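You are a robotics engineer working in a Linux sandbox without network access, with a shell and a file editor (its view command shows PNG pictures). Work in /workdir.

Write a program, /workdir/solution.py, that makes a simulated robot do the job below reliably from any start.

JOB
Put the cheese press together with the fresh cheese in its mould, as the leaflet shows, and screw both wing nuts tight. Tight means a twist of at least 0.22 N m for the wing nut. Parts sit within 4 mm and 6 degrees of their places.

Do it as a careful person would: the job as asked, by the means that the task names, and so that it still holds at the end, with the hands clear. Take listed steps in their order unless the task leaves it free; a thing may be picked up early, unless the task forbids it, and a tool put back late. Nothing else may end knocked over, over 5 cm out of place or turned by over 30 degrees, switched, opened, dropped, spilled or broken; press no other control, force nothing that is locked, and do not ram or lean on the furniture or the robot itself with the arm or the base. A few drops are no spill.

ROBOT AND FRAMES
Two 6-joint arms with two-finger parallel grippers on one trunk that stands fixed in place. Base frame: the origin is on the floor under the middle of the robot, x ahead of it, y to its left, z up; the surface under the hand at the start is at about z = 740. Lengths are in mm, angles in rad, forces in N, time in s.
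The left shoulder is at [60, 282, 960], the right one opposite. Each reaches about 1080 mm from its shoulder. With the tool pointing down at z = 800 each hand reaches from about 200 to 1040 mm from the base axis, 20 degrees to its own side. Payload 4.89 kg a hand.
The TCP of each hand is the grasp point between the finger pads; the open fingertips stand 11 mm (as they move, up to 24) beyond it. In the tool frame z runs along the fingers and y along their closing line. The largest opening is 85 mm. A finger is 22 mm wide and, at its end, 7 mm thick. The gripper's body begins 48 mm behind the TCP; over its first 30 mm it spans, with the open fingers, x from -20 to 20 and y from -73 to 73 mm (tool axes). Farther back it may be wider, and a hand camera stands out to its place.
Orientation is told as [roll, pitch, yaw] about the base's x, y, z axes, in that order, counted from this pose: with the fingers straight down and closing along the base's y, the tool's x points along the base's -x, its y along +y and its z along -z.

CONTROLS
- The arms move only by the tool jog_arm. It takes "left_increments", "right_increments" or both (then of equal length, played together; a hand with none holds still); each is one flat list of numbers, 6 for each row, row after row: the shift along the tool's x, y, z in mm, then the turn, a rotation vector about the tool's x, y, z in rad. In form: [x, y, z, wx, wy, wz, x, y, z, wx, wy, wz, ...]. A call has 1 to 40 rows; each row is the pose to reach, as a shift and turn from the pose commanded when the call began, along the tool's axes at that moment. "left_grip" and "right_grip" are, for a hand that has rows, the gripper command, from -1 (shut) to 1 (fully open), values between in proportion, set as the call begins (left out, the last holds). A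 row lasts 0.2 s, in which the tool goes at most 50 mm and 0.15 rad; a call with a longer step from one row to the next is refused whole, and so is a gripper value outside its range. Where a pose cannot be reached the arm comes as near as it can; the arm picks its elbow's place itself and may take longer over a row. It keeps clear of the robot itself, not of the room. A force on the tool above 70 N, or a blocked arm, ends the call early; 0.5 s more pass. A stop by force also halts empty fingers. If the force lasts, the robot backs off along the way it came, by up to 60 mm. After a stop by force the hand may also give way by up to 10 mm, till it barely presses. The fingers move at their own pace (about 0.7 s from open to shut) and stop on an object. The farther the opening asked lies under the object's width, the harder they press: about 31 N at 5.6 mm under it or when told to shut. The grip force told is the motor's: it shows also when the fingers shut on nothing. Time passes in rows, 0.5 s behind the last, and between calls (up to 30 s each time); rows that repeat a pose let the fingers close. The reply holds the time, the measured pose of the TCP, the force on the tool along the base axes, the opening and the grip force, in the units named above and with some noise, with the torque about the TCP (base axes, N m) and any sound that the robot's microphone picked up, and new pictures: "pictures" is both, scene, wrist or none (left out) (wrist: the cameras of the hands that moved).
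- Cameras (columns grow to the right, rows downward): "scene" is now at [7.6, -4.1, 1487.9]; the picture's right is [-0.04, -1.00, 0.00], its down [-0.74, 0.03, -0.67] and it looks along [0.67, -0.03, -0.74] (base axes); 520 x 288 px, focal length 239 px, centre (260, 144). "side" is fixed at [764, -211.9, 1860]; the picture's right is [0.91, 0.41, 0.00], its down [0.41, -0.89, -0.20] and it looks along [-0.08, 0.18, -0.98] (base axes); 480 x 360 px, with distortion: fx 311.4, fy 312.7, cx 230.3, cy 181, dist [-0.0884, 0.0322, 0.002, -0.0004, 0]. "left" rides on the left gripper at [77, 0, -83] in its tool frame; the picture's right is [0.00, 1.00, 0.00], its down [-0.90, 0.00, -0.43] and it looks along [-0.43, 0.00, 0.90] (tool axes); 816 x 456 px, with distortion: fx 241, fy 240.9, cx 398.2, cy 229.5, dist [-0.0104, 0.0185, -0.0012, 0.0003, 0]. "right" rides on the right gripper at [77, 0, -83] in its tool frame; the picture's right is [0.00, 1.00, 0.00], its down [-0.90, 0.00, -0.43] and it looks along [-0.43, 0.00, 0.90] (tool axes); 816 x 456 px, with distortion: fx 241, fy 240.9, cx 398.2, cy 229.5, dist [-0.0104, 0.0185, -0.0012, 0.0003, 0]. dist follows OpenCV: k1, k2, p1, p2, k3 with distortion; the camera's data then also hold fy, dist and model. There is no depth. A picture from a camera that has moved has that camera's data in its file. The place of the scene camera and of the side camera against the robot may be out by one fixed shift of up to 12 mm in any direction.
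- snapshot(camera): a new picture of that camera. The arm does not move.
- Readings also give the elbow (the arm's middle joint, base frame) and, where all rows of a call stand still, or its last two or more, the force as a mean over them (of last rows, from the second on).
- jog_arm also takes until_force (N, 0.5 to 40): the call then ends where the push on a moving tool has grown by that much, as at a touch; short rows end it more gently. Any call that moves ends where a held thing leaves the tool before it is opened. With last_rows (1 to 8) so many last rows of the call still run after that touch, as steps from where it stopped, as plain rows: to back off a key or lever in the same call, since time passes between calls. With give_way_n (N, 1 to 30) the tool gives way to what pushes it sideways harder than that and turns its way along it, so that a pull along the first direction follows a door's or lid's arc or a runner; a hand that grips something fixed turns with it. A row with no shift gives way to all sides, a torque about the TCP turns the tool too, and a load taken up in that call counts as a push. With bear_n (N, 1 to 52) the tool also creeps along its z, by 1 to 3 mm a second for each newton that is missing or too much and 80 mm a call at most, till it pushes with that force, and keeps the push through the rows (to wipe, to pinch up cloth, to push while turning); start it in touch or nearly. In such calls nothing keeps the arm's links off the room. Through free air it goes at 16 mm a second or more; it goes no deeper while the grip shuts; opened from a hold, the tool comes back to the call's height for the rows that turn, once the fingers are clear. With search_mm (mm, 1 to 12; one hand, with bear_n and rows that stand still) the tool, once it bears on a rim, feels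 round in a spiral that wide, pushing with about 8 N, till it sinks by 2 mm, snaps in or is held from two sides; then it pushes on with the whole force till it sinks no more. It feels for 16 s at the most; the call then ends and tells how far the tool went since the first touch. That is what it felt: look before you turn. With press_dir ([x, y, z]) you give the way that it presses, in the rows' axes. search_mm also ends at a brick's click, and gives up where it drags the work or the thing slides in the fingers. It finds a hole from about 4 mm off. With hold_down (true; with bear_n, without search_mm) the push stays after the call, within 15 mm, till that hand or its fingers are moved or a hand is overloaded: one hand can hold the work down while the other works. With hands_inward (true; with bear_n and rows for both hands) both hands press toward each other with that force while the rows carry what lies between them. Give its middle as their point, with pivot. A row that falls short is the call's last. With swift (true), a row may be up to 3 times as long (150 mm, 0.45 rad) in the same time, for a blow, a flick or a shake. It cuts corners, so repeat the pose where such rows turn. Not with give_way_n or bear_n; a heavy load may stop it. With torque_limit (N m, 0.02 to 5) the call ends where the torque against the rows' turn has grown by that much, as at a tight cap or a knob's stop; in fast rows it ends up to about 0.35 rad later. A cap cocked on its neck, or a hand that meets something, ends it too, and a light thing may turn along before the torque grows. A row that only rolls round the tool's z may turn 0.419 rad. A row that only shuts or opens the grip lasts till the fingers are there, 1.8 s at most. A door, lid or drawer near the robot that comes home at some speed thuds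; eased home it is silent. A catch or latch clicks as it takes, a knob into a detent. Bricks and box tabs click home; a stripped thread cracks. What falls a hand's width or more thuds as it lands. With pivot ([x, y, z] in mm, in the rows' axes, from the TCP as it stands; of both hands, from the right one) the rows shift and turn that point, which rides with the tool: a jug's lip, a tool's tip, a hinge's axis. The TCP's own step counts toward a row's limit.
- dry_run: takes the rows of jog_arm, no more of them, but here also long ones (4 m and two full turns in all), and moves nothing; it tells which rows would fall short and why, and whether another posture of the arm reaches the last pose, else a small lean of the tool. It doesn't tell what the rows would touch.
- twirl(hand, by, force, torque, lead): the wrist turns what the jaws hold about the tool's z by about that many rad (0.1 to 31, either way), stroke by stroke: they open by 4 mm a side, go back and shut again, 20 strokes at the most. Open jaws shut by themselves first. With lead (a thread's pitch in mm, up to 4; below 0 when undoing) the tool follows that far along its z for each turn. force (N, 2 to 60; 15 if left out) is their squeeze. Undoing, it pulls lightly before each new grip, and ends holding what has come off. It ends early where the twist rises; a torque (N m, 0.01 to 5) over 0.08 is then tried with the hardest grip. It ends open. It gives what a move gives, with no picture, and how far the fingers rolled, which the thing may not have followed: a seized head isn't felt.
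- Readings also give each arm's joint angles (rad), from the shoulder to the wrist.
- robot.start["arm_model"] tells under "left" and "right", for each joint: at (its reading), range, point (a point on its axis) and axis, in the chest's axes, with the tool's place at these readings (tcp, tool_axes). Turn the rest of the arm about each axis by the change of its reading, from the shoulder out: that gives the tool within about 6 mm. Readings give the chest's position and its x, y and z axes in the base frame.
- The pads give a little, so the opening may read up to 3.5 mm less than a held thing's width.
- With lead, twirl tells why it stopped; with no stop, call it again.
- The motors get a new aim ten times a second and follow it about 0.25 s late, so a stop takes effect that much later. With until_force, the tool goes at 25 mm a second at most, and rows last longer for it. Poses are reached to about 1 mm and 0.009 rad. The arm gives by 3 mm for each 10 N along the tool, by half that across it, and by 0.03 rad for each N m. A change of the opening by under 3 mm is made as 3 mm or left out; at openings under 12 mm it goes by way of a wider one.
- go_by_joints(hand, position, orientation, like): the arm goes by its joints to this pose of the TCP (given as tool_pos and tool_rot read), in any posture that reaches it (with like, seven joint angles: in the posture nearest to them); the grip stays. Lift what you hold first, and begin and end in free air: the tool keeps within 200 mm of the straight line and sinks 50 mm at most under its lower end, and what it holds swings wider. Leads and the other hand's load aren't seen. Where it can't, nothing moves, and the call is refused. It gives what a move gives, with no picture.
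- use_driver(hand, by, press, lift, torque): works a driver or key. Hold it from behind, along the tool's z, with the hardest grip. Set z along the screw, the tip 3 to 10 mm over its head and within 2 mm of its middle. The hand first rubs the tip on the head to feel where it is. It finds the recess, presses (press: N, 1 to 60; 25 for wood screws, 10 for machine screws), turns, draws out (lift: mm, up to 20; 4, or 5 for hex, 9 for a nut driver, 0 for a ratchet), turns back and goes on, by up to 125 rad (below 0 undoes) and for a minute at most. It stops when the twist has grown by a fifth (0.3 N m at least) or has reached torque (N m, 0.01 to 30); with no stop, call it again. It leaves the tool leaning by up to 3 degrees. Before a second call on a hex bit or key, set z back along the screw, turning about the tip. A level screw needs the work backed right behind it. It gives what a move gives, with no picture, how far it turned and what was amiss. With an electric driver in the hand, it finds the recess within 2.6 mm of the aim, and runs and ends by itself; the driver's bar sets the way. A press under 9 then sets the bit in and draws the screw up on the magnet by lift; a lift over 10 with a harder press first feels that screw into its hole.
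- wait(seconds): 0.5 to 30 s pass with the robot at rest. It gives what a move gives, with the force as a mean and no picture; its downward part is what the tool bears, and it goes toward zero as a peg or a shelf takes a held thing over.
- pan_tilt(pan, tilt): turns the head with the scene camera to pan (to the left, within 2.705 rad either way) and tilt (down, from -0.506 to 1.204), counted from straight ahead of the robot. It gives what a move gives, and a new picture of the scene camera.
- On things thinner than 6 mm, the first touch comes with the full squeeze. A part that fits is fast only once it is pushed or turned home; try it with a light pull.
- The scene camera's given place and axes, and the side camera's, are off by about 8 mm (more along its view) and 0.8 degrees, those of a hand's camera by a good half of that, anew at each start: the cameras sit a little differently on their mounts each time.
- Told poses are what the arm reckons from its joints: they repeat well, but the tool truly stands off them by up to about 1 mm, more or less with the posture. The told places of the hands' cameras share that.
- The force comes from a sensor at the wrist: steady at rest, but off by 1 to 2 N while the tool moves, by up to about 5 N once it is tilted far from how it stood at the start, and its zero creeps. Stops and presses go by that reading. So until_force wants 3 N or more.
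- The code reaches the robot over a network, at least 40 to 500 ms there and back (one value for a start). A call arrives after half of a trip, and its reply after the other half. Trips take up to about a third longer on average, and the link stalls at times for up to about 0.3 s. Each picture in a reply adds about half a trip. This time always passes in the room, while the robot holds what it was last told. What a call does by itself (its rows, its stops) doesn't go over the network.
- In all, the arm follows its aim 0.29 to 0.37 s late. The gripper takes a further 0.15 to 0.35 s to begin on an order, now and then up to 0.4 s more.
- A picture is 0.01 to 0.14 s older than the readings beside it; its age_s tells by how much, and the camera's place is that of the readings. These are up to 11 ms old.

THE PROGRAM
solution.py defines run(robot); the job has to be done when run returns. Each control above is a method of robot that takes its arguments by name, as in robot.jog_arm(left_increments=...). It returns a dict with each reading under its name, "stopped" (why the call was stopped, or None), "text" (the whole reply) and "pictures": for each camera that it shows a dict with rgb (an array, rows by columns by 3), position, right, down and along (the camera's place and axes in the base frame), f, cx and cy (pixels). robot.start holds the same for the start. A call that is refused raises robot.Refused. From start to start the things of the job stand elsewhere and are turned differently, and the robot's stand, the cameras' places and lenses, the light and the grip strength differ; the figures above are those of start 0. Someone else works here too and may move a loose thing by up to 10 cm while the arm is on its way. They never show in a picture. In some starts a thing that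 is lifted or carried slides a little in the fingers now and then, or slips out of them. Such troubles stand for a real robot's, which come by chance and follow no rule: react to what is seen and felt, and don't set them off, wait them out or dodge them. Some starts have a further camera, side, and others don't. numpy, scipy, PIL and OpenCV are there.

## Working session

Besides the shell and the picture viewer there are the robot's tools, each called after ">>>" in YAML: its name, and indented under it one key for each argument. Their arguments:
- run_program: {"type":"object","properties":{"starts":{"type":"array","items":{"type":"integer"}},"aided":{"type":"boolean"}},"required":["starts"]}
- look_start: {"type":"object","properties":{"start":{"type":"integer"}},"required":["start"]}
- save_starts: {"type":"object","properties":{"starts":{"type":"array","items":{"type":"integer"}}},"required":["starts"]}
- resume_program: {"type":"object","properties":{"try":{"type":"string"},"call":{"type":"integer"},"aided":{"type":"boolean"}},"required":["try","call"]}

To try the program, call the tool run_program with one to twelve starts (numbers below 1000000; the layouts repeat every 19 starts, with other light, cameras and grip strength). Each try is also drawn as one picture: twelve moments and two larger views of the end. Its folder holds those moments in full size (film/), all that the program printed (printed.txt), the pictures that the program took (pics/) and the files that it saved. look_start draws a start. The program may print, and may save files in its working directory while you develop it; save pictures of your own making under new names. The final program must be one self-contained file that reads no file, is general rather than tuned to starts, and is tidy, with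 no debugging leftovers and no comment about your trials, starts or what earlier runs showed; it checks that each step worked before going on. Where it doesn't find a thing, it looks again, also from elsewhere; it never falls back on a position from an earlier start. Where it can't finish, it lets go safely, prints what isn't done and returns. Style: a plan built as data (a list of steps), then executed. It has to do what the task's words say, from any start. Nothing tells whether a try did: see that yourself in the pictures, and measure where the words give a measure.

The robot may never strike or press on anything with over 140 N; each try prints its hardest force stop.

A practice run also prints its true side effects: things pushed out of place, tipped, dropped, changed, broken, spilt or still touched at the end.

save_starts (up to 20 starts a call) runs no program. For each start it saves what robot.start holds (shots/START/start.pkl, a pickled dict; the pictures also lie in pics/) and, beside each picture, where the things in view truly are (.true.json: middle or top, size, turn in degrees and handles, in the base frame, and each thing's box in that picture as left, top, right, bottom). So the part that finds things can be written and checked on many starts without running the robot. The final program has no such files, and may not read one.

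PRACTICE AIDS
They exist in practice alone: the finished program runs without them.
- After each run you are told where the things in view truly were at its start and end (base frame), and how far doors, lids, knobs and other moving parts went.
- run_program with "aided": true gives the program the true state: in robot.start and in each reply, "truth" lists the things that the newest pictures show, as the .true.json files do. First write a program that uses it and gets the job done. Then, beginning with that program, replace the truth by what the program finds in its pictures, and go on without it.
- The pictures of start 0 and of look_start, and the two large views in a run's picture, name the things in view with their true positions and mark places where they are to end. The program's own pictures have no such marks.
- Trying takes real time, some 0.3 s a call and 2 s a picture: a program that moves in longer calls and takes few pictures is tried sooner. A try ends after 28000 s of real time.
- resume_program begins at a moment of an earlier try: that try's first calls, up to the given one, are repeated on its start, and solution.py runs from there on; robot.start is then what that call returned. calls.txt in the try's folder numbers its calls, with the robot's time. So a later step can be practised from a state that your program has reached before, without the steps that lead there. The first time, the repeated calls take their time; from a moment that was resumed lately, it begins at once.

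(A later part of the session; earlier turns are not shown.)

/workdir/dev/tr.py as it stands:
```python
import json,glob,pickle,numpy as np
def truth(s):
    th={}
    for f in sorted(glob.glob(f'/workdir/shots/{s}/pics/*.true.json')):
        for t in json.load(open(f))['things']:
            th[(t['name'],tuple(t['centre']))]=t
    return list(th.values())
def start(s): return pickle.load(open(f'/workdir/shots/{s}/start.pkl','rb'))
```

```bash
cd /workdir && cat src/f_grip.py src/g_bench.py
```

```text
# ---------------------------------------------------------------- choosing how to take a part and how to set it down

PAD = 11.0  # half the width of a finger
TILTS = (0, 0.2, -0.2, 0.4, -0.35, 0.6)
TILTS_WHEN_LYING = (0, 0.35, -0.35, 0.7, -0.7, 0.87)
TILT_RANGE = (-0.73, 0.9)


@dataclass(frozen=True)
class Grip:
    width: float            # of what lies between the pads
    level: float            # how far over the part's bottom the fingertips stay
    spare: float = 16.0     # the fingers open wider by this much to go round the part,
    slack: float = 9.0      # and by this much to let it go;
    squeeze: float = 10.0   # to hold it they are told to shut by this much,
    give: float = 3.5       # and may then read this much less
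    spots: tuple = ((0, 0, 0),)  # where on the part the hand takes it: x, y and its yaw


GRIPS = {
    BASE: Grip(65, 33, spots=((0, 60, PI / 2), (0, -60, PI / 2))),  # across two of its pins
    TRAY: Grip(2.7, 9, spare=18, slack=12, give=1.5, spots=((0, 54.5, 0), (0, -54.5, 0))),
    STRAINER: Grip(77, 8, spare=8, slack=8),
    MOULD: Grip(68, 44),
    CHEESE: Grip(57, 26, slack=2.5, squeeze=1.7),
    FOLLOWER: Grip(18, 22, slack=8),
    PUSHER: Grip(40, 28),
    BAR: Grip(36, 4, spots=((15, 0, 0),)),
    SPACER: Grip(26, 5),
    SPRING: Grip(19, 20),
    COLLAR: Grip(26, 1.8),
    NUT: Grip(43, 7, spare=13),
}
NUT_END_ON = Grip(24, 1.5, spare=14, squeeze=20, give=12)


def ways_to_grip(kind, lying):
    """Grips, each with the tool's pose in the part's frame."""
    grip = GRIPS[kind]
    if lying:
        rest, tilts = kind.resting(PI / 2), TILTS_WHEN_LYING
        across = replace(grip, level=max(1.5, kind.half[0] - 14))
        ways = [(across, (max(0, 16 - kind.height / 2), 0, yaw)) for yaw in (0, PI)]
        ways += [(NUT_END_ON, (0, 0, yaw)) for yaw in (PI / 2, -PI / 2) if kind is NUT]
    else:
        rest, tilts = Pose(vec(0, 0, 0)), TILTS
        ways = [(grip, spot) for spot in grip.spots]
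    for (grip, (x, y, yaw)), tilt in itertools.product(ways, tilts):
        R = tool_axes(yaw, tilt)
        tips = vec(x, y, grip.level + PAD * abs(math.sin(tilt))) - heading(yaw) * 8 * math.sin(tilt)
        yield grip, rest.inv @ Pose(tips - R[:, 2] * fingertip(grip.width), R)


def lies(pose):
    return pose.lean > 1.0


def alike(kind, pose, any_turn=False):
    """The poses that the part could as well be said to have, each with its y axis about level."""
    slope = turn(UP * math.atan2(*pose.R[1::-1, 2])) @ turn((0, pose.lean, 0))
    if lies(pose):
        axes = [slope] if kind is NUT else [slope, slope @ turn((PI, 0, 0))]
    elif kind.symmetry and not any_turn:
        axes = [pose.R @ turn(UP * angle) for angle in np.arange(0, 2 * PI - 0.01, kind.symmetry)]
    elif pose.lean > 0.08:
        axes = [slope, slope @ turn(UP * PI)]
    else:
        axes = [turn(UP * angle) for angle in np.arange(24) * PI / 12]
    return [Pose(pose(kind.middle) - R @ kind.middle, R) for R in axes]


@dataclass
class Move:
    """How a hand takes a thing to a goal."""
    hand: Hand
    grip: Grip
    tool: Pose  # in the thing's frame
    pick: np.ndarray
    place: np.ndarray
    goal: Pose
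    merit: float


def merits(hand, stances, opening, without, needed=2.0, headroom=50.0, sweep=0.0):
    """How good each stance is: its room, also on the way down to it and while rolling on by `sweep`, less its awkwardness.

    It has to be within reach up to `headroom` higher."""
    low, high = (-0.01, 0.01) if sweep else TILT_RANGE
    room = np.where((low < stances[:, 4]) & (stances[:, 4] < high), 30.0, -1.0)
    shifts = [(rise, 0) for rise in (0, headroom, 18, 45, 75, 110, 150)] + [(-8, -roll) for roll in np.arange(0, sweep, 0.26)]
    for rise, roll in shifts:
        fine = room > needed
        if fine.any():
            gap = hand.clearance(stances[fine] + (0, 0, rise, roll, 0), opening, without, table=rise > 0)
            room[fine] = np.minimum(room[fine], np.where((gap == BEYOND_REACH) & (rise > headroom), 20, gap))
    joints = arm_posture(hand.side, stances)[0]
    to_limit = np.minimum(joints - JOINT_RANGE[:, 0], JOINT_RANGE[:, 1] - joints).min(1)
    return np.where(room > needed, 8 * to_limit.clip(0, 0.6) - 100 / room.clip(1) - 10 * np.abs(stances[:, 4]), -np.inf)


def best_move(hands, thing, goal, needed, **demands):
    """The roomiest way for one of the hands to take the thing to the goal, or None."""
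    kind, world, moves = thing.kind, hands[0].world, []
    starts, ends = alike(kind, thing.pose), alike(kind, goal, any_turn=kind is NUT)
    for hand, (grip, tool) in itertools.product(hands, ways_to_grip(kind, lies(thing.pose))):
        if abs((ends[0] @ tool).R[2, 1]) > 0.1:
            continue
        picks, places = (np.array([stance_of(pose @ tool) for pose in poses]) for poses in (starts, ends))
        at_pick = merits(hand, picks, grip.width + grip.spare, [thing, *world.under(thing.pose, kind)], needed)
        if np.isfinite(at_pick).any():
            at_place = merits(hand, places, grip.width + grip.slack, [thing, *world.under(goal, kind)], needed, **demands)
            merit = at_pick[:, None] + at_place - 0.5 * np.abs(wrap(picks[:, None, 3] - places[:, 3])) - 6 * (grip is NUT_END_ON)
            i, j = np.unravel_index(merit.argmax(), merit.shape)
            moves.append(Move(hand, grip, tool, picks[i], places[j], goal, merit[i, j]))
    return max((move for move in moves if np.isfinite(move.merit)), key=lambda move: move.merit, default=None)


def free_spots(hands, thing):
    """Level poses on the mat with room for the thing and a hand over it, the nearest first and none much like another."""
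    world, long = hands[0].world, thing.kind is BAR
    discs, radius = (np.linspace(-90, 90, 11), 22) if long else (vec(0), thing.kind.radius)
    spots = world.table(plan_grid(MAT_HALF, 20.0)).reshape(-1, 3)
    overs = [np.c_[spots + UP * 80, np.full((len(spots), 2), (yaw, 0))] for yaw in (0, PI / 2, -PI / 2)]
    spots = spots[np.any([hand.clearance(over, without=[thing]) > 15 for hand in hands for over in overs], 0)]
    places = np.array([(*spot, yaw) for spot in spots for yaw in np.arange(4 if long else 1) * PI / 4]).reshape(-1, 4)
    covered = places[:, None, :3] + discs[:, None] * np.c_[np.cos(places[:, 3]), np.sin(places[:, 3]), 0 * places[:, 3]][:, None]
    room = np.min([gaps(covered + UP * z, radius, world.blocks([thing], table=False)).min(1) for z in (5, 60, 120)], 0)
    on_mat = (np.abs(world.table.inv(covered)[..., :2]) < MAT_HALF - radius - 5).all((1, 2))
    cost = np.where(on_mat & (room > 14), np.linalg.norm(places[:, :3] - thing.centre, axis=1) - 3 * room.clip(max=50), np.inf)
    while np.isfinite(cost).any():
        place = places[cost.argmin()]
        cost[np.linalg.norm((places - place) * (1, 1, 1, 50), axis=1) < 55] = np.inf
        yield flat_pose(*place)


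def plan_move(hands, thing, seat, needed, detours=2, **demands):
    """The move to the seat; if there is none, the first of some moves by way of free spots that lead there."""
    direct = None if lies(thing.pose) else best_move(hands, thing, seat, needed, **demands)
    if direct or not detours:
        return direct
    spots = list(itertools.islice(free_spots(hands, thing), 25 if detours > 1 else 3))
    stops = [(spot, 0) for spot in spots]
    if lies(thing.pose) and detours > 1:
        rest = thing.kind.resting(PI / 2)
        stops[4:4] = [(flat_pose(*spot.p, yaw) @ rest, 1) for spot in spots[:6] for yaw in (PI, PI / 2, -PI / 2, 0)]
    for goal, more in stops:
        move = best_move(hands, thing, goal, needed)
        if move:
            was, thing.pose = thing.pose, tool_pose(move.place) @ move.tool.inv
            onward = plan_move(hands, thing, seat, needed, more, **demands)
            thing.pose = was
            if onward:
                return move
    return None


def stance_for(goal, kind, hold, planned):
    """The stance near the planned one that brings a part with this hold upright to the goal."""
    if lies(goal):
        return planned
    yaw = (tool_pose(planned) @ hold).yaw
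    if kind in (TRAY, BAR):
        yaw += wrap(goal.yaw - yaw, kind.symmetry)
    _, _, _, yaw, tilt = stance_of(flat_pose(*goal.p, yaw) @ hold.inv)
    return vec(*(goal.p - tool_axes(yaw, tilt) @ hold.p), planned[3] + wrap(yaw - planned[3]), tilt)


# ---------------------------------------------------------------- looking round and handling parts

INVENTORY = ((BASE, 1), (TRAY, 1), (MOULD, 1), (CHEESE, 1), (BAR, 1), (BOARD, 1), (STRAINER, 1), (FOLLOWER, 1),
             (PUSHER, 1), (NUT, 2), (SPACER, 2), (SPRING, 2), (COLLAR, 2))
SURVEY = ((20, 370, 1060, 0, 0.2), (-40, 230, 1060, 90, 0), (-40, 230, 1060, 0, 0), (-40, 230, 1060, -90, 0),
          (-40, 230, 1060, -160, 0), (-60, 200, 1100, -30, 0.45), (60, 20, 1060, 0, 0.2))  # of the left hand, on the table
STILL_THERE = 0.3  # the least match that confirms a thing where it is expected


class Bench:
    """Both hands, and what they know of the table."""

    def __init__(self, robot):
        self.robot, self.world = robot, World()
        self.hands = left, right = [Hand(robot, side, self.world) for side in HANDS]
        left.other, right.other = right, left
        self.base_stood = None
        self.lost = []  # things that were not where they should be, and have to be looked for

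    # looking

    def survey(self):
        """Looks the table over with both hands' cameras and finds all that is on it."""
        world = self.world
        world.things, world.surveyed, self.lost = [], False, []
        world.table = self.sight_table()
        for hand in self.hands:
            hand.go(vec(*hand.q[:2], max(hand.q[2], 1060), *hand.q[3:]))
        views = []
        for hand in self.hands:
            hand.other.park()
            own = []
            for x, y, z, yaw, tilt in SURVEY:
                places = [world.table((x - pull / 2, (y + pull * np.sign(235 - y)) * hand.outward, 0)) for pull in (0, 40, 80, 120)]
                stances = np.array([(*place[:2], z, rad(yaw) * hand.outward, tilt) for place in places])
                for q in stances[hand.clearance(stances) > 12][:1]:
                    hand.travel(q)
                    own.append(hand.look())
            hand.camera.balance(own, world.table)
            hand.camera.calibrate(own)
            views += own
        world.table = fit_table(views, world.table)
        world.things.append(find_leaflet(views, world.table)[0])
        for kind, count in INVENTORY:
            found = detect(kind, views, world, count)
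            if kind is BASE:
                found = found or [self.hunt(BASE, world.table.p)]
                found = [Thing(part, found[0].pose, fitted=True) for part in (BASE, SHAFTS, ROD_ENDS)]
                world.surveyed, self.base_stood = True, found[0].pose
            world.things += found
            self.lost += [Thing(kind, world.table)] * (count - len(found)) * (kind is not BOARD)

    def sight_table(self):
        views = [View(picture) for picture in self.robot.start["pictures"].values()]
        for pan in (0.0, 0.5, -0.5, 0.0):
            table = find_table(views)
            if table:
                return table
            views.append(View(self.robot.pan_tilt(pan=pan, tilt=0.8)["pictures"]["scene"]))
        raise Hopeless("the table is not in view")

    def look_round(self, point, count=3):
        """Views of a spot on the table from several sides, by the hand that gets there best."""
        stances = np.array([(*(point + heading(yaw) * ahead)[:2], TABLE_Z + height, yaw, 0) for yaw in np.arange(12) * PI / 6
                            for ahead in (-10, -100) for height in (170, 240, 320)])
        clear = [hand.clearance(stances, FULL_OPENING) > 12 for hand in self.hands]
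        hand, usable = max(zip(self.hands, clear), key=lambda pair: pair[1].sum() + 8 * (pair[0].q[2] < 1120))
        hand.other.park()
        eyes = stances[:, :3] + tool_axes(*stances[:, 3:].T) @ hand.camera.mount.p
        views = []
        while len(views) < count and usable.any():
            apart = np.min([np.linalg.norm(eyes - view.pose.p, axis=1) for view in views] + [np.full(len(eyes), 130.0)], 0)
            merit = apart - 0.5 * np.linalg.norm(eyes - point, axis=1) - 4 * np.abs(wrap(stances[:, 3] - hand.q[3]))
            best = np.where(usable, merit, -np.inf).argmax()
            usable[best] = False
            hand.travel(stances[best], TABLE_Z + 150)
            if hand.opening < FULL_OPENING:
                hand.set_opening(FULL_OPENING)
            views.append(hand.look())
        return views

    def look_for(self, kind, spot):
        """A thing of this kind that lies round the spot and is not known yet, or None. It may have knocked others about."""
        world, spot = self.world, vec(*spot[:2], TABLE_Z)
        views = self.look_round(spot)
        known = World(world.table, [thing for thing in world.things if not (thing.fitted and kind is BASE)])
        for found in detect(kind, views, known, near=spot) if views else ():
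            for thing in [thing for thing in world.things if thing.kind in GRIPS and not thing.fitted]:
                others = World(world.table, [*world.besides(thing), found])
                if np.linalg.norm(thing.centre - found.centre) < 150 and match(thing, views, others.things) is not None:
                    seen, quality = settle(thing, views, others.things, 4.0)
                    anew = [seen] if quality > SURE else detect(thing.kind, views, others, near=thing.centre)
                    thing.pose = (anew or [thing])[0].pose
            return found
        return None

    def hunt(self, kind, near):
        """Looks for a thing round where it was last, and from there on over the whole table."""
        spots = [self.world.table((x, y, 0)) for x, y in ((-120, -400), (-120, -200), (-110, 0), (-110, 200), (-110, 400),
                                                          (110, 20), (110, 210), (110, 400))]
        for spot in [near, *sorted(spots, key=lambda spot: np.linalg.norm(spot - near))]:
            found = self.look_for(kind, spot)
            if found:
                return found
        raise Hopeless(f"the {kind.name} is nowhere to be seen")

    def find_lost(self):
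        world = self.world
        while self.lost:
            thing = self.lost[0]
            if thing.kind is BASE:
                world.surveyed = False
                seen = self.hunt(BASE, thing.centre).pose
                world.place(thing, flat_pose(*seen.p, thing.pose.yaw + wrap(seen.yaw - thing.pose.yaw, PI)))
                world.surveyed = True
            elif thing.fitted:  # it was felt into its seat, so it is there unless it shows up elsewhere
                stray = self.look_for(thing.kind, thing.centre)
                world.things = world.besides(thing) + [stray or thing]
            else:
                world.things.append(self.hunt(thing.kind, thing.centre))
            del self.lost[0]

    def lose(self, thing, why):
        """Gives up on the present try; the thing then has to be looked for."""
        if not thing.fitted:
            self.world.things = self.world.besides(thing)
        self.lost.append(thing)
        raise Trouble(f"the {thing.kind.name} {why}")

    def beside(self, hand, hover, bearings, count):
        """Up to `count` stances to look from, a little over and to the side of `hover`, with a clear way to it."""
        load = hand.thing and (hand.thing, hand.hold)
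        needed = min(8, hand.clearance(hover, load=load)[0] - 1)
        places = [hover + vec(*heading(hover[3] + rad(bearing))[:2] * 65, 22, 0, 0) for bearing in bearings]
        places = [q for q in places if hand.clearance(np.linspace(q, hover, 8), load=load).min() > needed]
        return places[:count] or [hover]

    def approach(self, hand, hover, bearings=(0, 60, -60, 100, -100, 180), count=1):
        """Brings the hand to `hover`; returns views from beside it and from there."""
        first, *more = self.beside(hand, hover, bearings, count)
        hand.travel(first)
        views = [hand.look()]
        for way in [(hover, q) for q in more] + [(hover,)]:
            hand.go(*map(hand.near, way), rest=1, step=24)
            views.append(hand.look())
        return views

    def refit(self, thing, views, reach=5.0, perched=False):
        """Fits a known thing to new views. Returns it as seen, and its match in each view that can show it."""
        others = self.world.besides(thing, *self.world.every(ROD_ENDS))
        seen, _ = settle(thing, views, others, reach, perched)
        return seen, [quality for quality in (match(seen, [view], others) for view in views) if quality is not None]

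    def locate_press(self, views):
        """Brings the place of the base up to date. Returns whether it was seen."""
        base = self.world.the(BASE)
        for reach in (4.0, 14.0):
            seen, qualities = self.refit(base, views, reach)
            if max(qualities, default=0) > 0.55:
                break
        if max(qualities, default=0) > STILL_THERE:
            self.world.place(base, seen.pose)
        return max(qualities, default=0) > STILL_THERE

    # handling

    def grip(self, thing, move):
        """Looks at the thing closely and closes the fingers on it."""
        hand, kind, grip = move.hand, thing.kind, move.grip
        hand.other.park()
        top = max(thing.pose(solid.corners)[:, 2].max() for solid in kind.solids)
        rise = top + 30 - tool_pose(move.pick)(UP * fingertip(grip.width))[2]
        hand.set_opening(grip.width + grip.spare)
        views = self.approach(hand, raised(move.pick, rise))
        if thing.fitted:
            self.locate_press(views)
        seen, qualities = self.refit(thing, views, 9.0 if lies(thing.pose) else 5.0, perched=0.05 < thing.pose.lean < 1.45)
        if max(qualities, default=0) < STILL_THERE or qualities[-1] < STILL_THERE / 2 and not thing.fitted:
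            self.lose(thing, "is no longer where it was seen")
        self.world.place(thing, seen.pose)
        picks = [hand.near(stance_of(pose @ move.tool)) for pose in alike(kind, thing.pose)]
        pick = min(picks, key=lambda q: abs(q[3] - hand.q[3]))
        if np.abs((pick - hand.near(move.pick)) * (1, 1, 1, 40, 40)).max() > 12:
            raise Trouble(f"the {kind.name} lies otherwise than it seemed")
        hand.go(raised(pick, rise - 12), rest=1)
        if hand.move(pick, step=5, rest=1, until_force=6):
            self.lose(thing, "is not free to be gripped")
        if not hand.close(grip):
            self.lose(thing, f"was not between the fingers ({hand.width:.0f} mm)")
        if kind not in (BASE, NUT):  # the fingers have squared it up
            thing.pose = tool_pose(pick) @ move.tool.inv

    def take(self, thing, move):
        hand, kind = move.hand, thing.kind
        self.grip(thing, move)
        hold = hand.measured.inv @ thing.pose
        hand.gripped = hand.hold = hold.moved(vec(0, move.tool.inv(kind.middle)[1] - hold(kind.middle)[1], 0))
        hand.thing, hand.grip, self.world.things = thing, move.grip, self.world.besides(thing)
        hand.go(raised(hand.q, 4), raised(hand.q, kind.height + 15 if thing.fitted else 30), step=9)
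        thing.fitted = False

    def slide(self, thing, move, shift, force):
        """Pushes a thing along on what it stands on."""
        hand = move.hand
        self.grip(thing, move)
        before = hand.measured.p
        hand.move(hand.q + np.r_[shift[:2], 0, 0, 0], step=np.clip(np.linalg.norm(shift) / 8, 0.6, 3), rest=2, until_force=force)
        self.world.place(thing, thing.pose.moved((hand.measured.p - before) * (1, 1, 0)))
        hand.release(move.grip, 45)

    def lower(self, hand, q, entry, touch=True):
        """Feels the held part down to the stance q; it may meet a rim `entry` mm higher. Returns how far it fell short."""
        heights = np.r_[np.arange(entry + 3, entry - 4, -1.2), np.arange(entry - 4, 4, -4.0), np.arange(4, -4, -1.2)]
        heights = np.unique(np.r_[heights, 0])[::-1]
        heights = heights[(heights < hand.q[2] - q[2]) & ((heights >= 0) | touch)]
        if len(heights):
            hand.move(*(raised(q, height) for height in heights), until_force=4)
        return hand.measured.p[2] - q[2]

    def let_go(self, hand, rise):
        thing = hand.thing
        thing.pose = hand.measured @ hand.hold
        hand.thing = None
        self.world.things.append(thing)
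        hand.release(hand.grip, rise)

    def set_down(self, hand, goal, planned):
        """Puts the held part on a free spot of the table."""
        thing = hand.thing
        hand.travel(raised(planned, 30))
        hand.look()
        q = hand.near(stance_for(goal, thing.kind, hand.hold, planned))
        hand.go(raised(q, 10), rest=1, step=10)
        self.lower(hand, q, 7)
        self.let_go(hand, thing.kind.height + 25)
        if not lies(goal):
            thing.pose = flat_pose(*thing.pose.p[:2], goal.p[2], thing.pose.yaw)

    def put_aside(self, hand):
        """Sets down whatever the hand holds, as it holds it, near where it was taken."""
        thing, grip = hand.thing, hand.grip
        for spot in free_spots([hand], thing):
            yaws = np.resize(np.arange(0, 2 * PI - 0.1, PI if thing.kind is BAR else PI / 6), 12)
            goals = [spot @ flat_pose(0, 0, 0, yaw) @ thing.kind.resting(pitch) for pitch in (0, PI / 2, -PI / 2) for yaw in yaws]
            tools = [goal @ hand.hold.inv for goal in goals]
            stances = np.array([stance_of(tool) for tool in tools])
            merit = merits(hand, stances, grip.width + grip.slack, ()) - 100 * np.abs([tool.R[2, 1] for tool in tools])
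            merit[:12] += 20
            if merit.max() > -50:
                return self.set_down(hand, goals[merit.argmax()], stances[merit.argmax()])
        raise Trouble(f"no room to put the {thing.kind.name} down")

    def back_off(self, dropped):
        """Brings the hands, empty, into free air after a step went wrong."""
        for hand in self.hands if self.world.table else ():
            if hand.thing and dropped:
                self.lost.append(Thing(hand.thing.kind, hand.measured @ hand.hold))
                hand.thing = None
            if not hand.thing and hand.opening < hand.width - 0.5:
                hand.set_opening(hand.width + 12)
            if hand.q[2] < TABLE_Z + 310:
                load = hand.thing and (hand.thing, hand.hold)
                ups = np.array([raised(hand.q, rise) for rise in range(30, 200, 15)])
                hand.go(ups[(hand.clearance(ups, load=load) > 15).argmax()], step=12)
            if hand.thing:
                self.put_aside(hand)

    def stand_clear(self):
        for hand in sorted(self.hands, key=lambda hand: hand.q[2]) if self.world.table else ():
            hand.park()
```

```bash
cd /workdir && cat src/h_job.py; cat dev/hook.py dev/x3.py dev/mk.sh
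```

```text
# ---------------------------------------------------------------- the steps of the job

STACK = {TRAY: 0.045, STRAINER: 0.06, MOULD: 0.05, CHEESE: 0.17, FOLLOWER: 0.1, PUSHER: 0.09}  # and how far each may seem to lean
HALF_TURN = 3.14
RUN_DOWN = 9  # half turns from where the thread takes a nut to just over the collar
TIGHT = 0.32  # N m, with a margin over the 0.22 that are asked for


@dataclass(frozen=True)
class Step:
    text: str
    action: callable
    kind: Kind = None    # the part,
    guide: Kind = None   # what it is lined up with,
    height: float = 0.0  # and how far over the table its seat is
    entry: float = 0.0   # how far over its seat the part may first touch something
    rod: float = 0.0     # how far along the base the seat is
    fall: float = 0.0    # how far over its seat the fingers have to let it go

    def seat(self, world):
        guide = world.the(self.guide).pose
        return flat_pose(*guide((self.rod, 0, 0))[:2], world.the(BASE).pose.p[2] + self.height, guide.yaw)

    def goal(self, world):
        return self.seat(world).moved(UP * self.fall)

    def part(self, world):
        """The part that has been put in this seat, if any."""
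        seat = world.the(BASE).pose((self.rod, 0, self.height))
        return next((thing for thing in world.every(self.kind) if thing.fitted and np.linalg.norm(thing.pose.p - seat) < 40), None)

    @property
    def hover(self):
        """How far over its goal the part waits while the hand takes aim."""
        return self.entry - self.fall + 24


def draw_near(bench, step):
    """Slides the base a little, if no hand could turn a nut on one of its rods where it stands."""
    world, base = bench.world, bench.world.the(BASE)
    grip, tool = next(ways_to_grip(NUT, False))
    press = [thing for thing in world.things if thing.fitted]
    balls = BASE.balls()

    def workable(pose):
        overs = [np.array([stance_of(nut @ tool) for nut in alike(NUT, Pose(pose((rod, 0, THREAD_TOP))), True)]) for rod in RODS]
        return all(any(np.isfinite(merits(hand, over, grip.width + grip.spare, press, 7.0, sweep=PI)).any() for hand in bench.hands)
                   for over in overs)

    if workable(base.pose):
        return
    move = best_move(bench.hands, base, base.pose, 7.0)
    for distance, bearing in itertools.product((22, 32, 42), np.arange(24) * PI / 12) if move else ():
        goal = bench.base_stood.moved(distance * heading(bearing))
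        shift = goal.p - base.pose.p
        if (gaps(goal(balls[:, :3]), balls[:, 3], world.blocks(press, table=False)).min() > 4
                and move.hand.clearance(move.pick + np.r_[shift[:2], 0, 0, 0], move.grip.width, press, table=False)[0] > 7
                and all(workable(goal.moved(heading(bearing + side) * -6)) for side in (-1, 1)) and workable(goal)):
            bench.slide(base, move, shift, 25)
            bench.locate_press([move.hand.look()])
            if workable(base.pose):
                return
            break
    raise Trouble("a rod is out of reach")


def fetch(bench, step, **demands):
    """Gets a part into a hand that can bring it to its seat, by way of free spots where that is needed."""
    world = bench.world
    for _ in range(4):
        goal = step.goal(world)
        loose = [thing for thing in world.every(step.kind) if not thing.fitted]
        thing = min(loose, key=lambda thing: np.linalg.norm(thing.centre - goal.p) - 1000 * (not lies(thing.pose)))
        moves = (plan_move(bench.hands, thing, goal, needed, headroom=step.hover + 6, **demands) for needed in (7.0, 2.0))
        move = next(filter(None, moves), None)
        if not move:
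            raise Trouble(f"neither hand can bring the {step.kind.name} to its place")
        bench.take(thing, move)
        if move.goal is goal:
            return move
        bench.set_down(move.hand, move.goal, move.place)
    raise Trouble(f"the {step.kind.name} won't stand where it can be taken")


def line_up(bench, step, move):
    """Looks at the seat and at the held part, and brings the part just over where it enters. Returns the stance to reach."""
    hand, world = move.hand, bench.world
    views = bench.approach(hand, raised(move.place, step.hover), (80, -80, 40, -40, 0, 130, -130), 2)
    base_seen, guide = bench.locate_press(views), world.the(step.guide)
    seen, qualities = bench.refit(guide, views, 3.0)
    if max(qualities, default=0) < STILL_THERE / 2:
        bench.lose(guide if base_seen else world.the(BASE), "can't be made out")
    world.place(guide, seen.pose)
    q = hand.near(stance_for(step.goal(world), step.kind, hand.hold, move.place))
    for height in (8, 4):
        hand.go(raised(q, step.entry - step.fall + height), rest=2, step=10)
    return q


def insert(bench, step, move):
    """Lowers the held part into its seat, feeling round for the way in if it meets a rim."""
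    hand, entry = move.hand, step.entry - step.fall
    leeway = np.clip(entry / 3, 4, 8)
    for _ in range(3):
        q = line_up(bench, step, move)
        short = bench.lower(hand, q, entry, touch=not step.fall)
        if short > leeway and step.kind is not CHEESE:
            hand.jog([hand.aim] * 2, bear_n=5, search_mm=3.5, press_dir=[float(v) for v in -hand.aim.R[2]])
            short = bench.lower(hand, vec(*hand.q[:2], *q[2:]), entry, touch=not step.fall)
        if short < leeway:
            return
        hand.go(raised(hand.q, entry - short + 20), step=8)
    raise Trouble(f"the {step.kind.name} won't go into its seat")


def confirm(bench, step, hand, thing):
    """Looks whether the part that was let go lies in its seat, and just where."""
    world, hover = bench.world, hand.q
    thing.pose, thing.fitted = flat_pose(*thing.pose.p[:2], step.seat(world).p[2], thing.pose.yaw), True
    hand.set_opening(FULL_OPENING)
    views = [hand.look()]
    for q in bench.beside(hand, hover, (0, 100, -100, 50, -50, 180), 3):
        hand.go(hover, q, rest=1)
        views.append(hand.look())
        bench.locate_press(views)
        seen, qualities = bench.refit(thing, views, 3.0 if step.rod else 7.0, perched=step.kind in STACK and not step.fall)
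        if sum(quality > STILL_THERE for quality in qualities) > 1:
            break
    if max(qualities, default=0) < STILL_THERE / 2:
        bench.lose(thing, "is not to be seen in its seat")
    foot = seen.centre - step.kind.middle
    if step.kind in STACK and (foot[2] > step.seat(world).p[2] + 3.5 or seen.pose.lean > STACK[step.kind]):
        thing.pose, thing.fitted = seen.pose, False
        raise Trouble(f"the {step.kind.name} has not gone home")
    thing.pose = flat_pose(*foot, seen.pose.yaw)


def centre(bench, step):
    """Slides a part of the stack till it stands over the middle of the base."""
    world, thing = bench.world, step.part(bench.world)
    for _ in range(4):
        middle = world.the(BASE).pose.p
        pushed, shift = thing, (middle - thing.pose.p) * (1, 1, 0)
        if np.linalg.norm(shift) < 2.4:
            break
        if step.kind is CHEESE:  # it is out of the fingers' reach, so the mould has to push it
            pushed = world.the(MOULD)
            shift = middle - pushed.pose.p + 1.4 * unit(shift)
        move = best_move(bench.hands, pushed, pushed.pose, 2.0)
        if move:
            bench.slide(pushed, move, shift * (1, 1, 0), 4)
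            confirm(bench, step, move.hand, thing)


def fit_part(bench, step):
    if not step.part(bench.world):
        move = fetch(bench, step)
        hand, thing = move.hand, move.hand.thing
        insert(bench, step, move)
        bench.let_go(hand, max(step.hover, step.kind.height - move.grip.level + 25))
        confirm(bench, step, hand, thing)
    if step.kind in STACK:
        centre(bench, step)


def take_new_grip(hand):
    """Lets go of a nut on its rod, turns back by half a turn and grips it again."""
    grip = GRIPS[NUT]
    hand.set_opening(grip.width + grip.spare)
    hand.roll(-HALF_TURN)
    if not hand.close(grip):
        raise Trouble(f"the wing nut was not between the fingers ({hand.width:.0f} mm)")


def turn_nut(hand, nut, by, pace, limit):
    """Turns the gripped nut on, down its thread. Returns whether the twist stopped it."""
    before = hand.measured
    stopped = hand.roll(by, pace, PITCH * by / (2 * PI), torque_limit=float(limit))
    if stopped and "torque grew" not in stopped:
        raise Trouble(f"the hand was stopped while it turned the wing nut ({stopped})")
    turned = by + wrap(stance_of(before)[3] - stance_of(hand.measured)[3] - by)
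    nut.pose = flat_pose(*nut.pose.p - UP * PITCH * turned / (2 * PI), nut.pose.yaw - turned)
    return bool(stopped)


def start_nut(bench, step):
    """Sets a nut on a rod, turns it till the thread holds it, and runs it down to just over the collar."""
    world = bench.world
    if step.part(world):
        return
    move = fetch(bench, step, sweep=PI)
    hand, nut = move.hand, move.hand.thing
    insert(bench, step, move)
    for _ in range(5):
        hand.roll(HALF_TURN, 0.2, bear_n=4)
        low = hand.measured.p[2]
        if hand.move(raised(hand.q, 6), step=0.8, until_force=3.5) and hand.measured.p[2] < low + 2.5:
            break
        hand.move(vec(*hand.q[:2], low, *hand.q[3:]), step=1.5, until_force=4)
        hand.thing = None
        take_new_grip(hand)
        hand.thing = nut
    else:
        raise Trouble("the thread does not take the wing nut")
    nut.pose, nut.fitted, hand.thing = flat_pose(*step.seat(world).p, (hand.measured @ hand.hold).yaw), True, None
    world.things.append(nut)
    for _ in range(RUN_DOWN):
        take_new_grip(hand)
        if turn_nut(hand, nut, HALF_TURN, 0.25, 0.12):
            break
    hand.release(move.grip, 45)


def twist_home(bench, nut):
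    """Turns a nut on slowly, by a few half turns at most. Returns whether it has taken the full twist."""
    move = best_move(bench.hands, nut, nut.pose, 2.0, sweep=PI)
    if not move:
        raise Trouble("neither hand can turn the wing nut")
    hand, last = move.hand, wound(move.hand.side, move.place)[3] - HALF_TURN
    bench.grip(nut, replace(move, pick=vec(*move.pick[:3], last + (move.pick[3] - last) % PI, 0)))
    zero = bench.robot.wait(seconds=0.5)[f"{hand.side}_torque"][2]
    tight, to_go = False, 3 * HALF_TURN
    while not tight and to_go > 0:
        if hand.q[3] < last + 0.03:
            take_new_grip(hand)
        by = np.clip(hand.q[3] - last, 0.15, 0.75)
        tight = turn_nut(hand, nut, by, 0.02, TIGHT - np.clip(hand.read("torque")[2] - zero, -0.1, 0.2))
        to_go -= by
    hand.release(move.grip, 45)
    return tight


def tighten(bench, step):
    """Turns the nuts by turns, so that the bar stays level, till both are tight and have stayed so."""
    in_a_row = 0
    for nut in bench.world.every(NUT)[::-1] * 8:
        in_a_row = in_a_row + 1 if twist_home(bench, nut) else 0
        if in_a_row == 4:
            return
    raise Hopeless("the wing nuts do not come tight")


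PLAN = [
    Step("look the table over", lambda bench, step: bench.survey()),
    Step("see that the base stands within reach", draw_near),
    Step("set the whey tray between the pins of the base", fit_part, TRAY, BASE, DECK, 10),
    Step("set the strainer into the tray", fit_part, STRAINER, TRAY, 35, 16),
    Step("stand the mould in the strainer", fit_part, MOULD, STRAINER, 40, 13),
    Step("put the cheese into the mould", fit_part, CHEESE, MOULD, 40, 64, fall=40),
    Step("lay the follower on the cheese", fit_part, FOLLOWER, MOULD, 82, 22),
    Step("set the pusher block over the follower's knob", fit_part, PUSHER, FOLLOWER, 92, 24),
    Step("slide the bar down both rods", fit_part, BAR, ROD_ENDS, 138, 99),
    *(Step("slide a spacer onto a rod", fit_part, SPACER, ROD_ENDS, 156, 81, rod, fall=18) for rod in RODS),
    *(Step("slide a spring onto a rod", fit_part, SPRING, ROD_ENDS, 170, 67, rod) for rod in RODS),
    *(Step("slide a collar onto a rod", fit_part, COLLAR, ROD_ENDS, 208, 29, rod) for rod in RODS),
    *(Step("screw a wing nut down a rod", start_nut, NUT, ROD_ENDS, THREAD_TOP, ROD_TOP - THREAD_TOP, rod) for rod in RODS),
    Step("tighten both wing nuts", tighten),
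]
LAST_STEP = Step("take the hands clear", lambda bench, step: bench.stand_clear())


def carry_out(bench, step, tries=8):
    """Does a step, and tries again after what went wrong has been put right. Returns whether it is done."""
    print(f"- {step.text}")
    before = PLAN[:PLAN.index(step)] if step in PLAN else []
    trouble = None
    for attempt in range(tries + 1):
        try:
            if trouble:
                bench.back_off(isinstance(trouble, Dropped))
            if isinstance(trouble, Hopeless) or attempt == tries:
                break
            bench.find_lost()
            undone = [earlier for earlier in before if earlier.kind and not earlier.part(bench.world)]
            for due in (*undone, step):
                due.action(bench, due)
            return True
        except (Trouble, bench.robot.Refused) as new:
            print(f"  trouble: {new}")
            trouble = new
    return False


def run(robot):
    bench = Bench(robot)
    to_do = list(PLAN)
    while to_do and carry_out(bench, to_do[0]):
        del to_do[0]
    bench.lost.clear()
    if not carry_out(bench, LAST_STEP):
        to_do.append(LAST_STEP)
    if to_do:
        print("Not done: " + "; ".join(step.text for step in to_do) + ".")
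    else:
        print("The press is put together and both wing nuts are tight.")


# ======== development only
import pickle, builtins, traceback, time as _time
np.set_printoptions(precision=1,suppress=True,linewidth=200)
_S=dict(t=0,truth=[],n=0,looks=[],bench=None)
def log(*a): open("log.txt","a").write(f"[{_S['t']:.0f}|{_S['n']}] "+" ".join(map(str,a))+"\n")
def print(*a):
    log(*a)
    if not str(a[0]).startswith('-'): builtins.print(f"[{_S['t']:.0f}]",*a)
_NAMES={'cheese press base':BASE,'whey tray':TRAY,'mould strainer':STRAINER,'cheese mould':MOULD,'fresh cheese':CHEESE,'press follower':FOLLOWER,'pusher block':PUSHER,'press bar':BAR,'spring spacer':SPACER,'press spring':SPRING,'brass collar':COLLAR,'wing nut':NUT}
def _err(t):
    k=BASE if t.kind is ROD_ENDS else t.kind
    c=[x for x in _S['truth'] if _NAMES.get(x['name']) is k]
    if not c: return ''
    x=min(c,key=lambda x:np.linalg.norm(t.centre-x['centre'])); e=t.centre-x['centre']
    if k is BASE: e[2]=t.pose.p[2]-740
    return f"err {e} tilt {math.degrees(t.pose.lean):.1f}/{x['tilt']}"+(f" dyaw {math.degrees(wrap(t.pose.yaw-rad(x['yaw']),PI/2)):.1f}" if k.symmetry else '')
class _Robot:
    def __init__(s,r): s.r=r; s.start=r.start; s.Refused=r.Refused
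    def __getattr__(s,name):
        def f(**k):
            r=getattr(s.r,name)(**k); _S['n']+=1; _S['t']=r.get('time_s',_S['t'])
            if r.get('truth') and r.get('pictures'): _S['truth']=r['truth']
            if name!='snapshot':
                side='left' if 'left_increments' in k or k.get('hand')=='left' else 'right'; F=vec(*r[side+'_force'])
                odd=[l for l in r['text'].split('\n') if 'joints allow' not in l and not l.startswith(('left_','right_','time_s','chest','head','stopped'))]
                if r['stopped'] and 'as much as was asked' not in r['stopped'] or name!='jog_arm' or np.linalg.norm(F)>9 or odd or 'bear_n' in k:
                    log('   >',name,{a:b for a,b in k.items() if 'incr' not in a and a!='press_dir'},'pos',vec(*r[side+'_tool_pos']),'F',F,'T',[round(x,3) for x in r[side+'_torque']],'w',r[side+'_gripper_width'],r['stopped'] or '',' '.join(odd)[:300])
            return r
        return f
def _wrap(owner,name,after):
    g=globals(); old=getattr(owner,name) if owner else g[name]
    def new(*a,**k):
        r=old(*a,**k); after(r,*a,**k); return r
    setattr(owner,name,new) if owner else g.__setitem__(name,new)
def _P(p): return None if p is None else (p.p,p.R)
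def _after_look(v,h):
    _S['looks'].append(dict(n=_S['n'],side=h.side,w=h.width,truth=_S['truth'],table=_P(h.world.table),things=[(t.kind.name,_P(t.pose),t.fitted) for t in h.world.things],held=h.thing and (h.thing.kind.name,_P(h.gripped),_P(h.hold))))
    if h.thing:
        m=h.thing.kind.middle; l=v.load; v.load=None; q=match(l,[v]); v.load=l
        log('  held',h.thing.kind.name,'shift',h.hold(m)-h.gripped(m),'turn',np.degrees(rotvec(h.hold.R@h.gripped.R.T)),f'q {q or 0:.2f}',_err(l),'w',h.width)
_wrap(Hand,'look',_after_look)
_wrap(Bench,'refit',lambda r,b,t,*a,**k:log('  refit',t.kind.name,'shift',r[0].centre-t.centre,'q',[round(float(x),2) for x in r[1]],_err(r[0])))
_wrap(Bench,'lower',lambda r,b,h,q,*a,**k:log(f'  lower short {r:.1f} F',vec(*h.read('force')),'off',h.measured.p-q[:3],'stop' if h.reading['stopped'] else ''))
_wrap(Bench,'grip',lambda r,b,t,m:log('  gripped',t.kind.name,m.hand.side,'w',m.hand.width,'f',m.hand.read('grip_force'),'at',m.hand.q,'place',m.place,f'merit {m.merit:.0f}'))
_wrap(Bench,'hunt',lambda r,b,*a:log('  hunted',r.kind.name,r.centre,_err(r)))
_wrap(Bench,'survey',lambda r,b:(_S.update(bench=b),log('surveyed',b.world.table.p,[t.kind.name for t in b.lost],[(h.camera.correction.p,h.camera.gains) for h in b.hands])))
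def _after_confirm(r,b,step,h,t):
    B=b.world.the(BASE).pose; log('  seated',t.kind.name,'off',(t.pose.p-B((step.rod,0,0)))[:2],'z',round(t.pose.p[2]-B.p[2],1),f'yaw {math.degrees(wrap(t.pose.yaw-B.yaw,PI/2)):.1f}' if t.kind.symmetry else '')
_wrap(None,'confirm',_after_confirm)
_run=run
def run(robot):
    t0=_time.time()
    try: _run(_Robot(robot))
    except Exception: builtins.print(traceback.format_exc()); log(traceback.format_exc())
    b=_S['bench']; log('real',round(_time.time()-t0),'cpu',round(_time.process_time()))
    pickle.dump(dict(looks=_S['looks'],cams=b and {h.side:(_P(h.camera.mount),_P(h.camera.correction),h.camera.gains) for h in b.hands}),open('looks.pkl','wb'))

# ======== development only: lets each part fall once on its way, to practise finding it again
RUN_DOWN=0; del PLAN[-1]
_D=dict(done=set(),rng=None,step=None)
_travel=Hand.travel; _carry=carry_out
def carry_out(bench,step,**k):
    _D['step']=step; return _carry(bench,step,**k)
def _drop_travel(h,goal,lowest=TABLE_Z+90):
    if _D['rng'] is None: _D['rng']=np.random.default_rng(int(h.camera.mount.p.sum()*1e4)%10000+int(h.q[0]))
    rng=_D['rng']
    if not h.thing or _D['step'] in _D['done']: return _travel(h,goal,lowest)
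    _D['done'].add(_D['step'])
    rows=subdivide([h.q,*h.find_way(wound(h.side,goal),min(lowest,h.q[2],goal[2]))],20,.135); k=min(int(rng.integers(2,13)),len(rows)-2)
    h.go(*rows[1:k+1]) if k>0 else 0
    tip=rng.random()<.5 and h.thing.kind in (MOULD,CHEESE,PUSHER,SPACER,SPRING)
    if tip:
        for t in rng.permutation([.8,-.7]):
            q=raised(h.q,15); q[4]=t
            if h.clearance(np.linspace(h.q,q,6),load=(h.thing,h.hold)).min()>5: h.go(q); break
    at=h.measured@h.hold
    h.move(*(rows[k+1:k+4] if not tip else [h.q]),opening=h.grip.width+14,rest=2)
    log('  DROP',h.thing.kind.name,at.p,'tip' if tip else '')
    raise Dropped('test')
Hand.travel=_drop_travel
#!/bin/bash
cd /workdir; cat src/[a-z]_*.py "$@" > solution.py; python -m py_compile solution.py
```

```bash
cd /workdir && cat dev/d1.py dev/p1.py dev/s8.py; ls runs; nproc
```

```text
from L import *
EXTRA=1
ORDER=[(BASE,1),(TRAY,1),(MOULD,1),(CHEESE,1),(BAR,1),(BOARD,1),(STRAINER,1),(FOLLOWER,1),(PUSHER,1),(NUT,2),(SPACER,2),(SPRING,2),(COLLAR,2)]
for n in map(int,sys.argv[1:]):
    st,cams,V=load(n); S=[v for v in V if v.tag=='survey']; t0=time.time()
    W=World(); W.table=fit_table(S,st['table']); lf,q=find_leaflet(S,W.table); W.things.append(lf)
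    line=f'{n} table {W.table.p.round(1)} {math.degrees(W.table.yaw):.2f} leaf {W.table.inv(lf.pose.p)[:2].round()} {math.degrees(lf.pose.yaw):.1f} q{q:.2f} t{time.time()-t0:.0f}|'
    T={(t['name'],tuple(t['centre'])):t for v in S for t in v.truth}.values()
    for k,c in ORDER:
        f=detect(k,S,W,c); Q=[match(t,best_views(t,S,W.things),W.things) for t in f]; W.things+=f[:c]; W.things+=[Thing(x,f[0].pose) for x in(SHAFTS,ROD_ENDS) if k is BASE]; line+=f' {k.name[:4]}'
        if len(f)<c: line+=' MISSING'
        for i,t in enumerate(f):
            e=min([np.linalg.norm(t.centre[:2+(k is CHEESE)]-x['centre'][:2+(k is CHEESE)]) for x in T if NAMES[x['name']] is k] or [0])
            line+=f' {Q[i]:.2f}'+('(x)' if i>=c else f'[{e:.0f}!]' if e>3 else '')
            if k is CHEESE and i==0: line+=f'^{math.degrees(t.pose.lean):.0f}'
    print(line,f'{time.time()-t0:.0f}s',flush=True)
    pickle.dump((W.table.p,W.table.R,[(t.kind.name,t.pose.p,t.pose.R) for t in W.things]),open(f'world{n}.pkl','wb'))
"""offline: can every step be planned in every layout?"""
from L import *
import tr
T=pickle.load(open('/workdir/dev/tables.pkl','rb'))
class R: pass
for n in map(int,sys.argv[1:]):
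    r=R(); r.start=tr.start(n); b=Bench(r); W=b.world; W.table=find_table([View(p) for p in r.start['pictures'].values()]); W.surveyed=True
    th=[]
    for t in tr.truth(n):
        if t['name'] in NAMES: th.append(Thing(*tpose(t)))
    if n in SETS or n+19 in SETS:
        w=pickle.load(open(f'world{n if n in SETS else n+19}.pkl','rb')); lp=Pose(w[0],w[1]).inv@Pose(*w[2][0][1:]); 
    else: lp=flat_pose(15,-295,0)
    W.things=[Thing(LEAFLET,W.table@lp)]+th; base=W.the(BASE); base.fitted=True; W.things+=[Thing(k,base.pose,True) for k in(SHAFTS,ROD_ENDS)]
    for h in b.hands:
        places = np.array([(x, y * h.outward, 1130, 0, 0) for x in (360, 420) for y in range(430, 229, -50)], float); h.home=places[h.clearance(places).clip(max=30).argmax()]
    line=f'{n} base {base.pose.p[:2]} {len(th)}|'; t0=time.time()
    p0=base.pose.p; b.base_stood=base.pose; b.grip=lambda t,m: (setattr(m.hand,'q',m.pick),print('grip',m.hand.side,m.pick)); b.locate_press=lambda v:0
    for h in b.hands:
        h.move=(lambda h: lambda q,**k: h.reading.update({h.side+'_tool_pos':h.measured.p+(q-h.q)[:3]}))(h); h.release=h.set_opening=h.go=h.look=lambda *a,**k:0
    try: draw_near(b,0); line=f'{n} shift {base.pose.p-p0} |'
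    except Trouble as e: print(n,e)
    for s in PLAN[2:-1]:
        line+=' '+s.kind.name[:3]
        for _ in range(4):
            goal=s.goal(W); loose=[t for t in W.every(s.kind) if not t.fitted]
            if not loose: line+='?'; W.things.append(Thing(s.kind,s.seat(W),True)); break
            t=min(loose,key=lambda thing: np.linalg.norm(thing.centre - goal.p) - 1000 * (not lies(thing.pose)))
            sw=PI if s.kind is NUT else 0; m=plan_move(b.hands,t,goal,7,sweep=sw,headroom=s.hover+6)
            if not m: line+='!'; m=plan_move(b.hands,t,goal,2,sweep=sw,headroom=s.hover+6)
            if not m: line+=' NONE'; t.pose=s.seat(W); t.fitted=True; break
            line+=f':{m.hand.side[0].upper()}{m.merit+50:.0f}'+'e'*(m.grip is NUT_END_ON)+(f'/{m.pick[4]:.1f}' if abs(m.pick[4])>.05 else '')
            if m.goal is goal: t.pose=s.seat(W); t.fitted=True; break
            t.pose=tool_pose(m.place)@m.tool.inv
    line=line.split('|')[0]+line[line.index(' bar'):]
    print(line,f'{time.time()-t0:.0f}s',flush=True)
from R import *
for name,ns,k,near in (('023_start46',(302,304,307),SPRING,(674,-238)),('024_start61',(144,146,149),MOULD,(598,-36)),('024_start61',(144,146,149),STRAINER,(700,0)),('024_start58',(475,477,480),NUT,(557,-298)),('024_start63',(348,350,353),BAR,(621,-395))):
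    r=Run(name); a=[n for n in r.looks if n<=ns[-1]][-3:]; V=[r.view(n) for n in a]; t0=time.time()
    W=World(V[0].table,[t for t in V[0].things if not (t.kind is k is STRAINER)],True); f=detect(k,V,W,near=vec(*near,740))
    print(name,a,k.name,[(t.centre,round(math.degrees(t.pose.lean)),round(match(t,V,W.things),2)) for t in f],[(t['centre'],t['tilt']) for t in V[-1].truth if NAMES.get(t['name']) is k],f'{time.time()-t0:.1f}s')
002_start0
003_start0
004_start0
005_start0
006_start0
007_start0
008_start0
009_start0
010_start0
011_start0
012_start0
013_start0
014_start0
015_start0
016_start0
017_start0
018_start0
019_start20
019_start21
019_start24
019_start26
020_start19
020_start23
020_start25
020_start28
020_start32
020_start33
020_start36
021_start38
021_start40
021_start48
022_start39
022_start41
022_start43
022_start45
023_start42
023_start44
023_start46
023_start50
024_start57
024_start58
024_start59
024_start60
024_start61
024_start63
2
```

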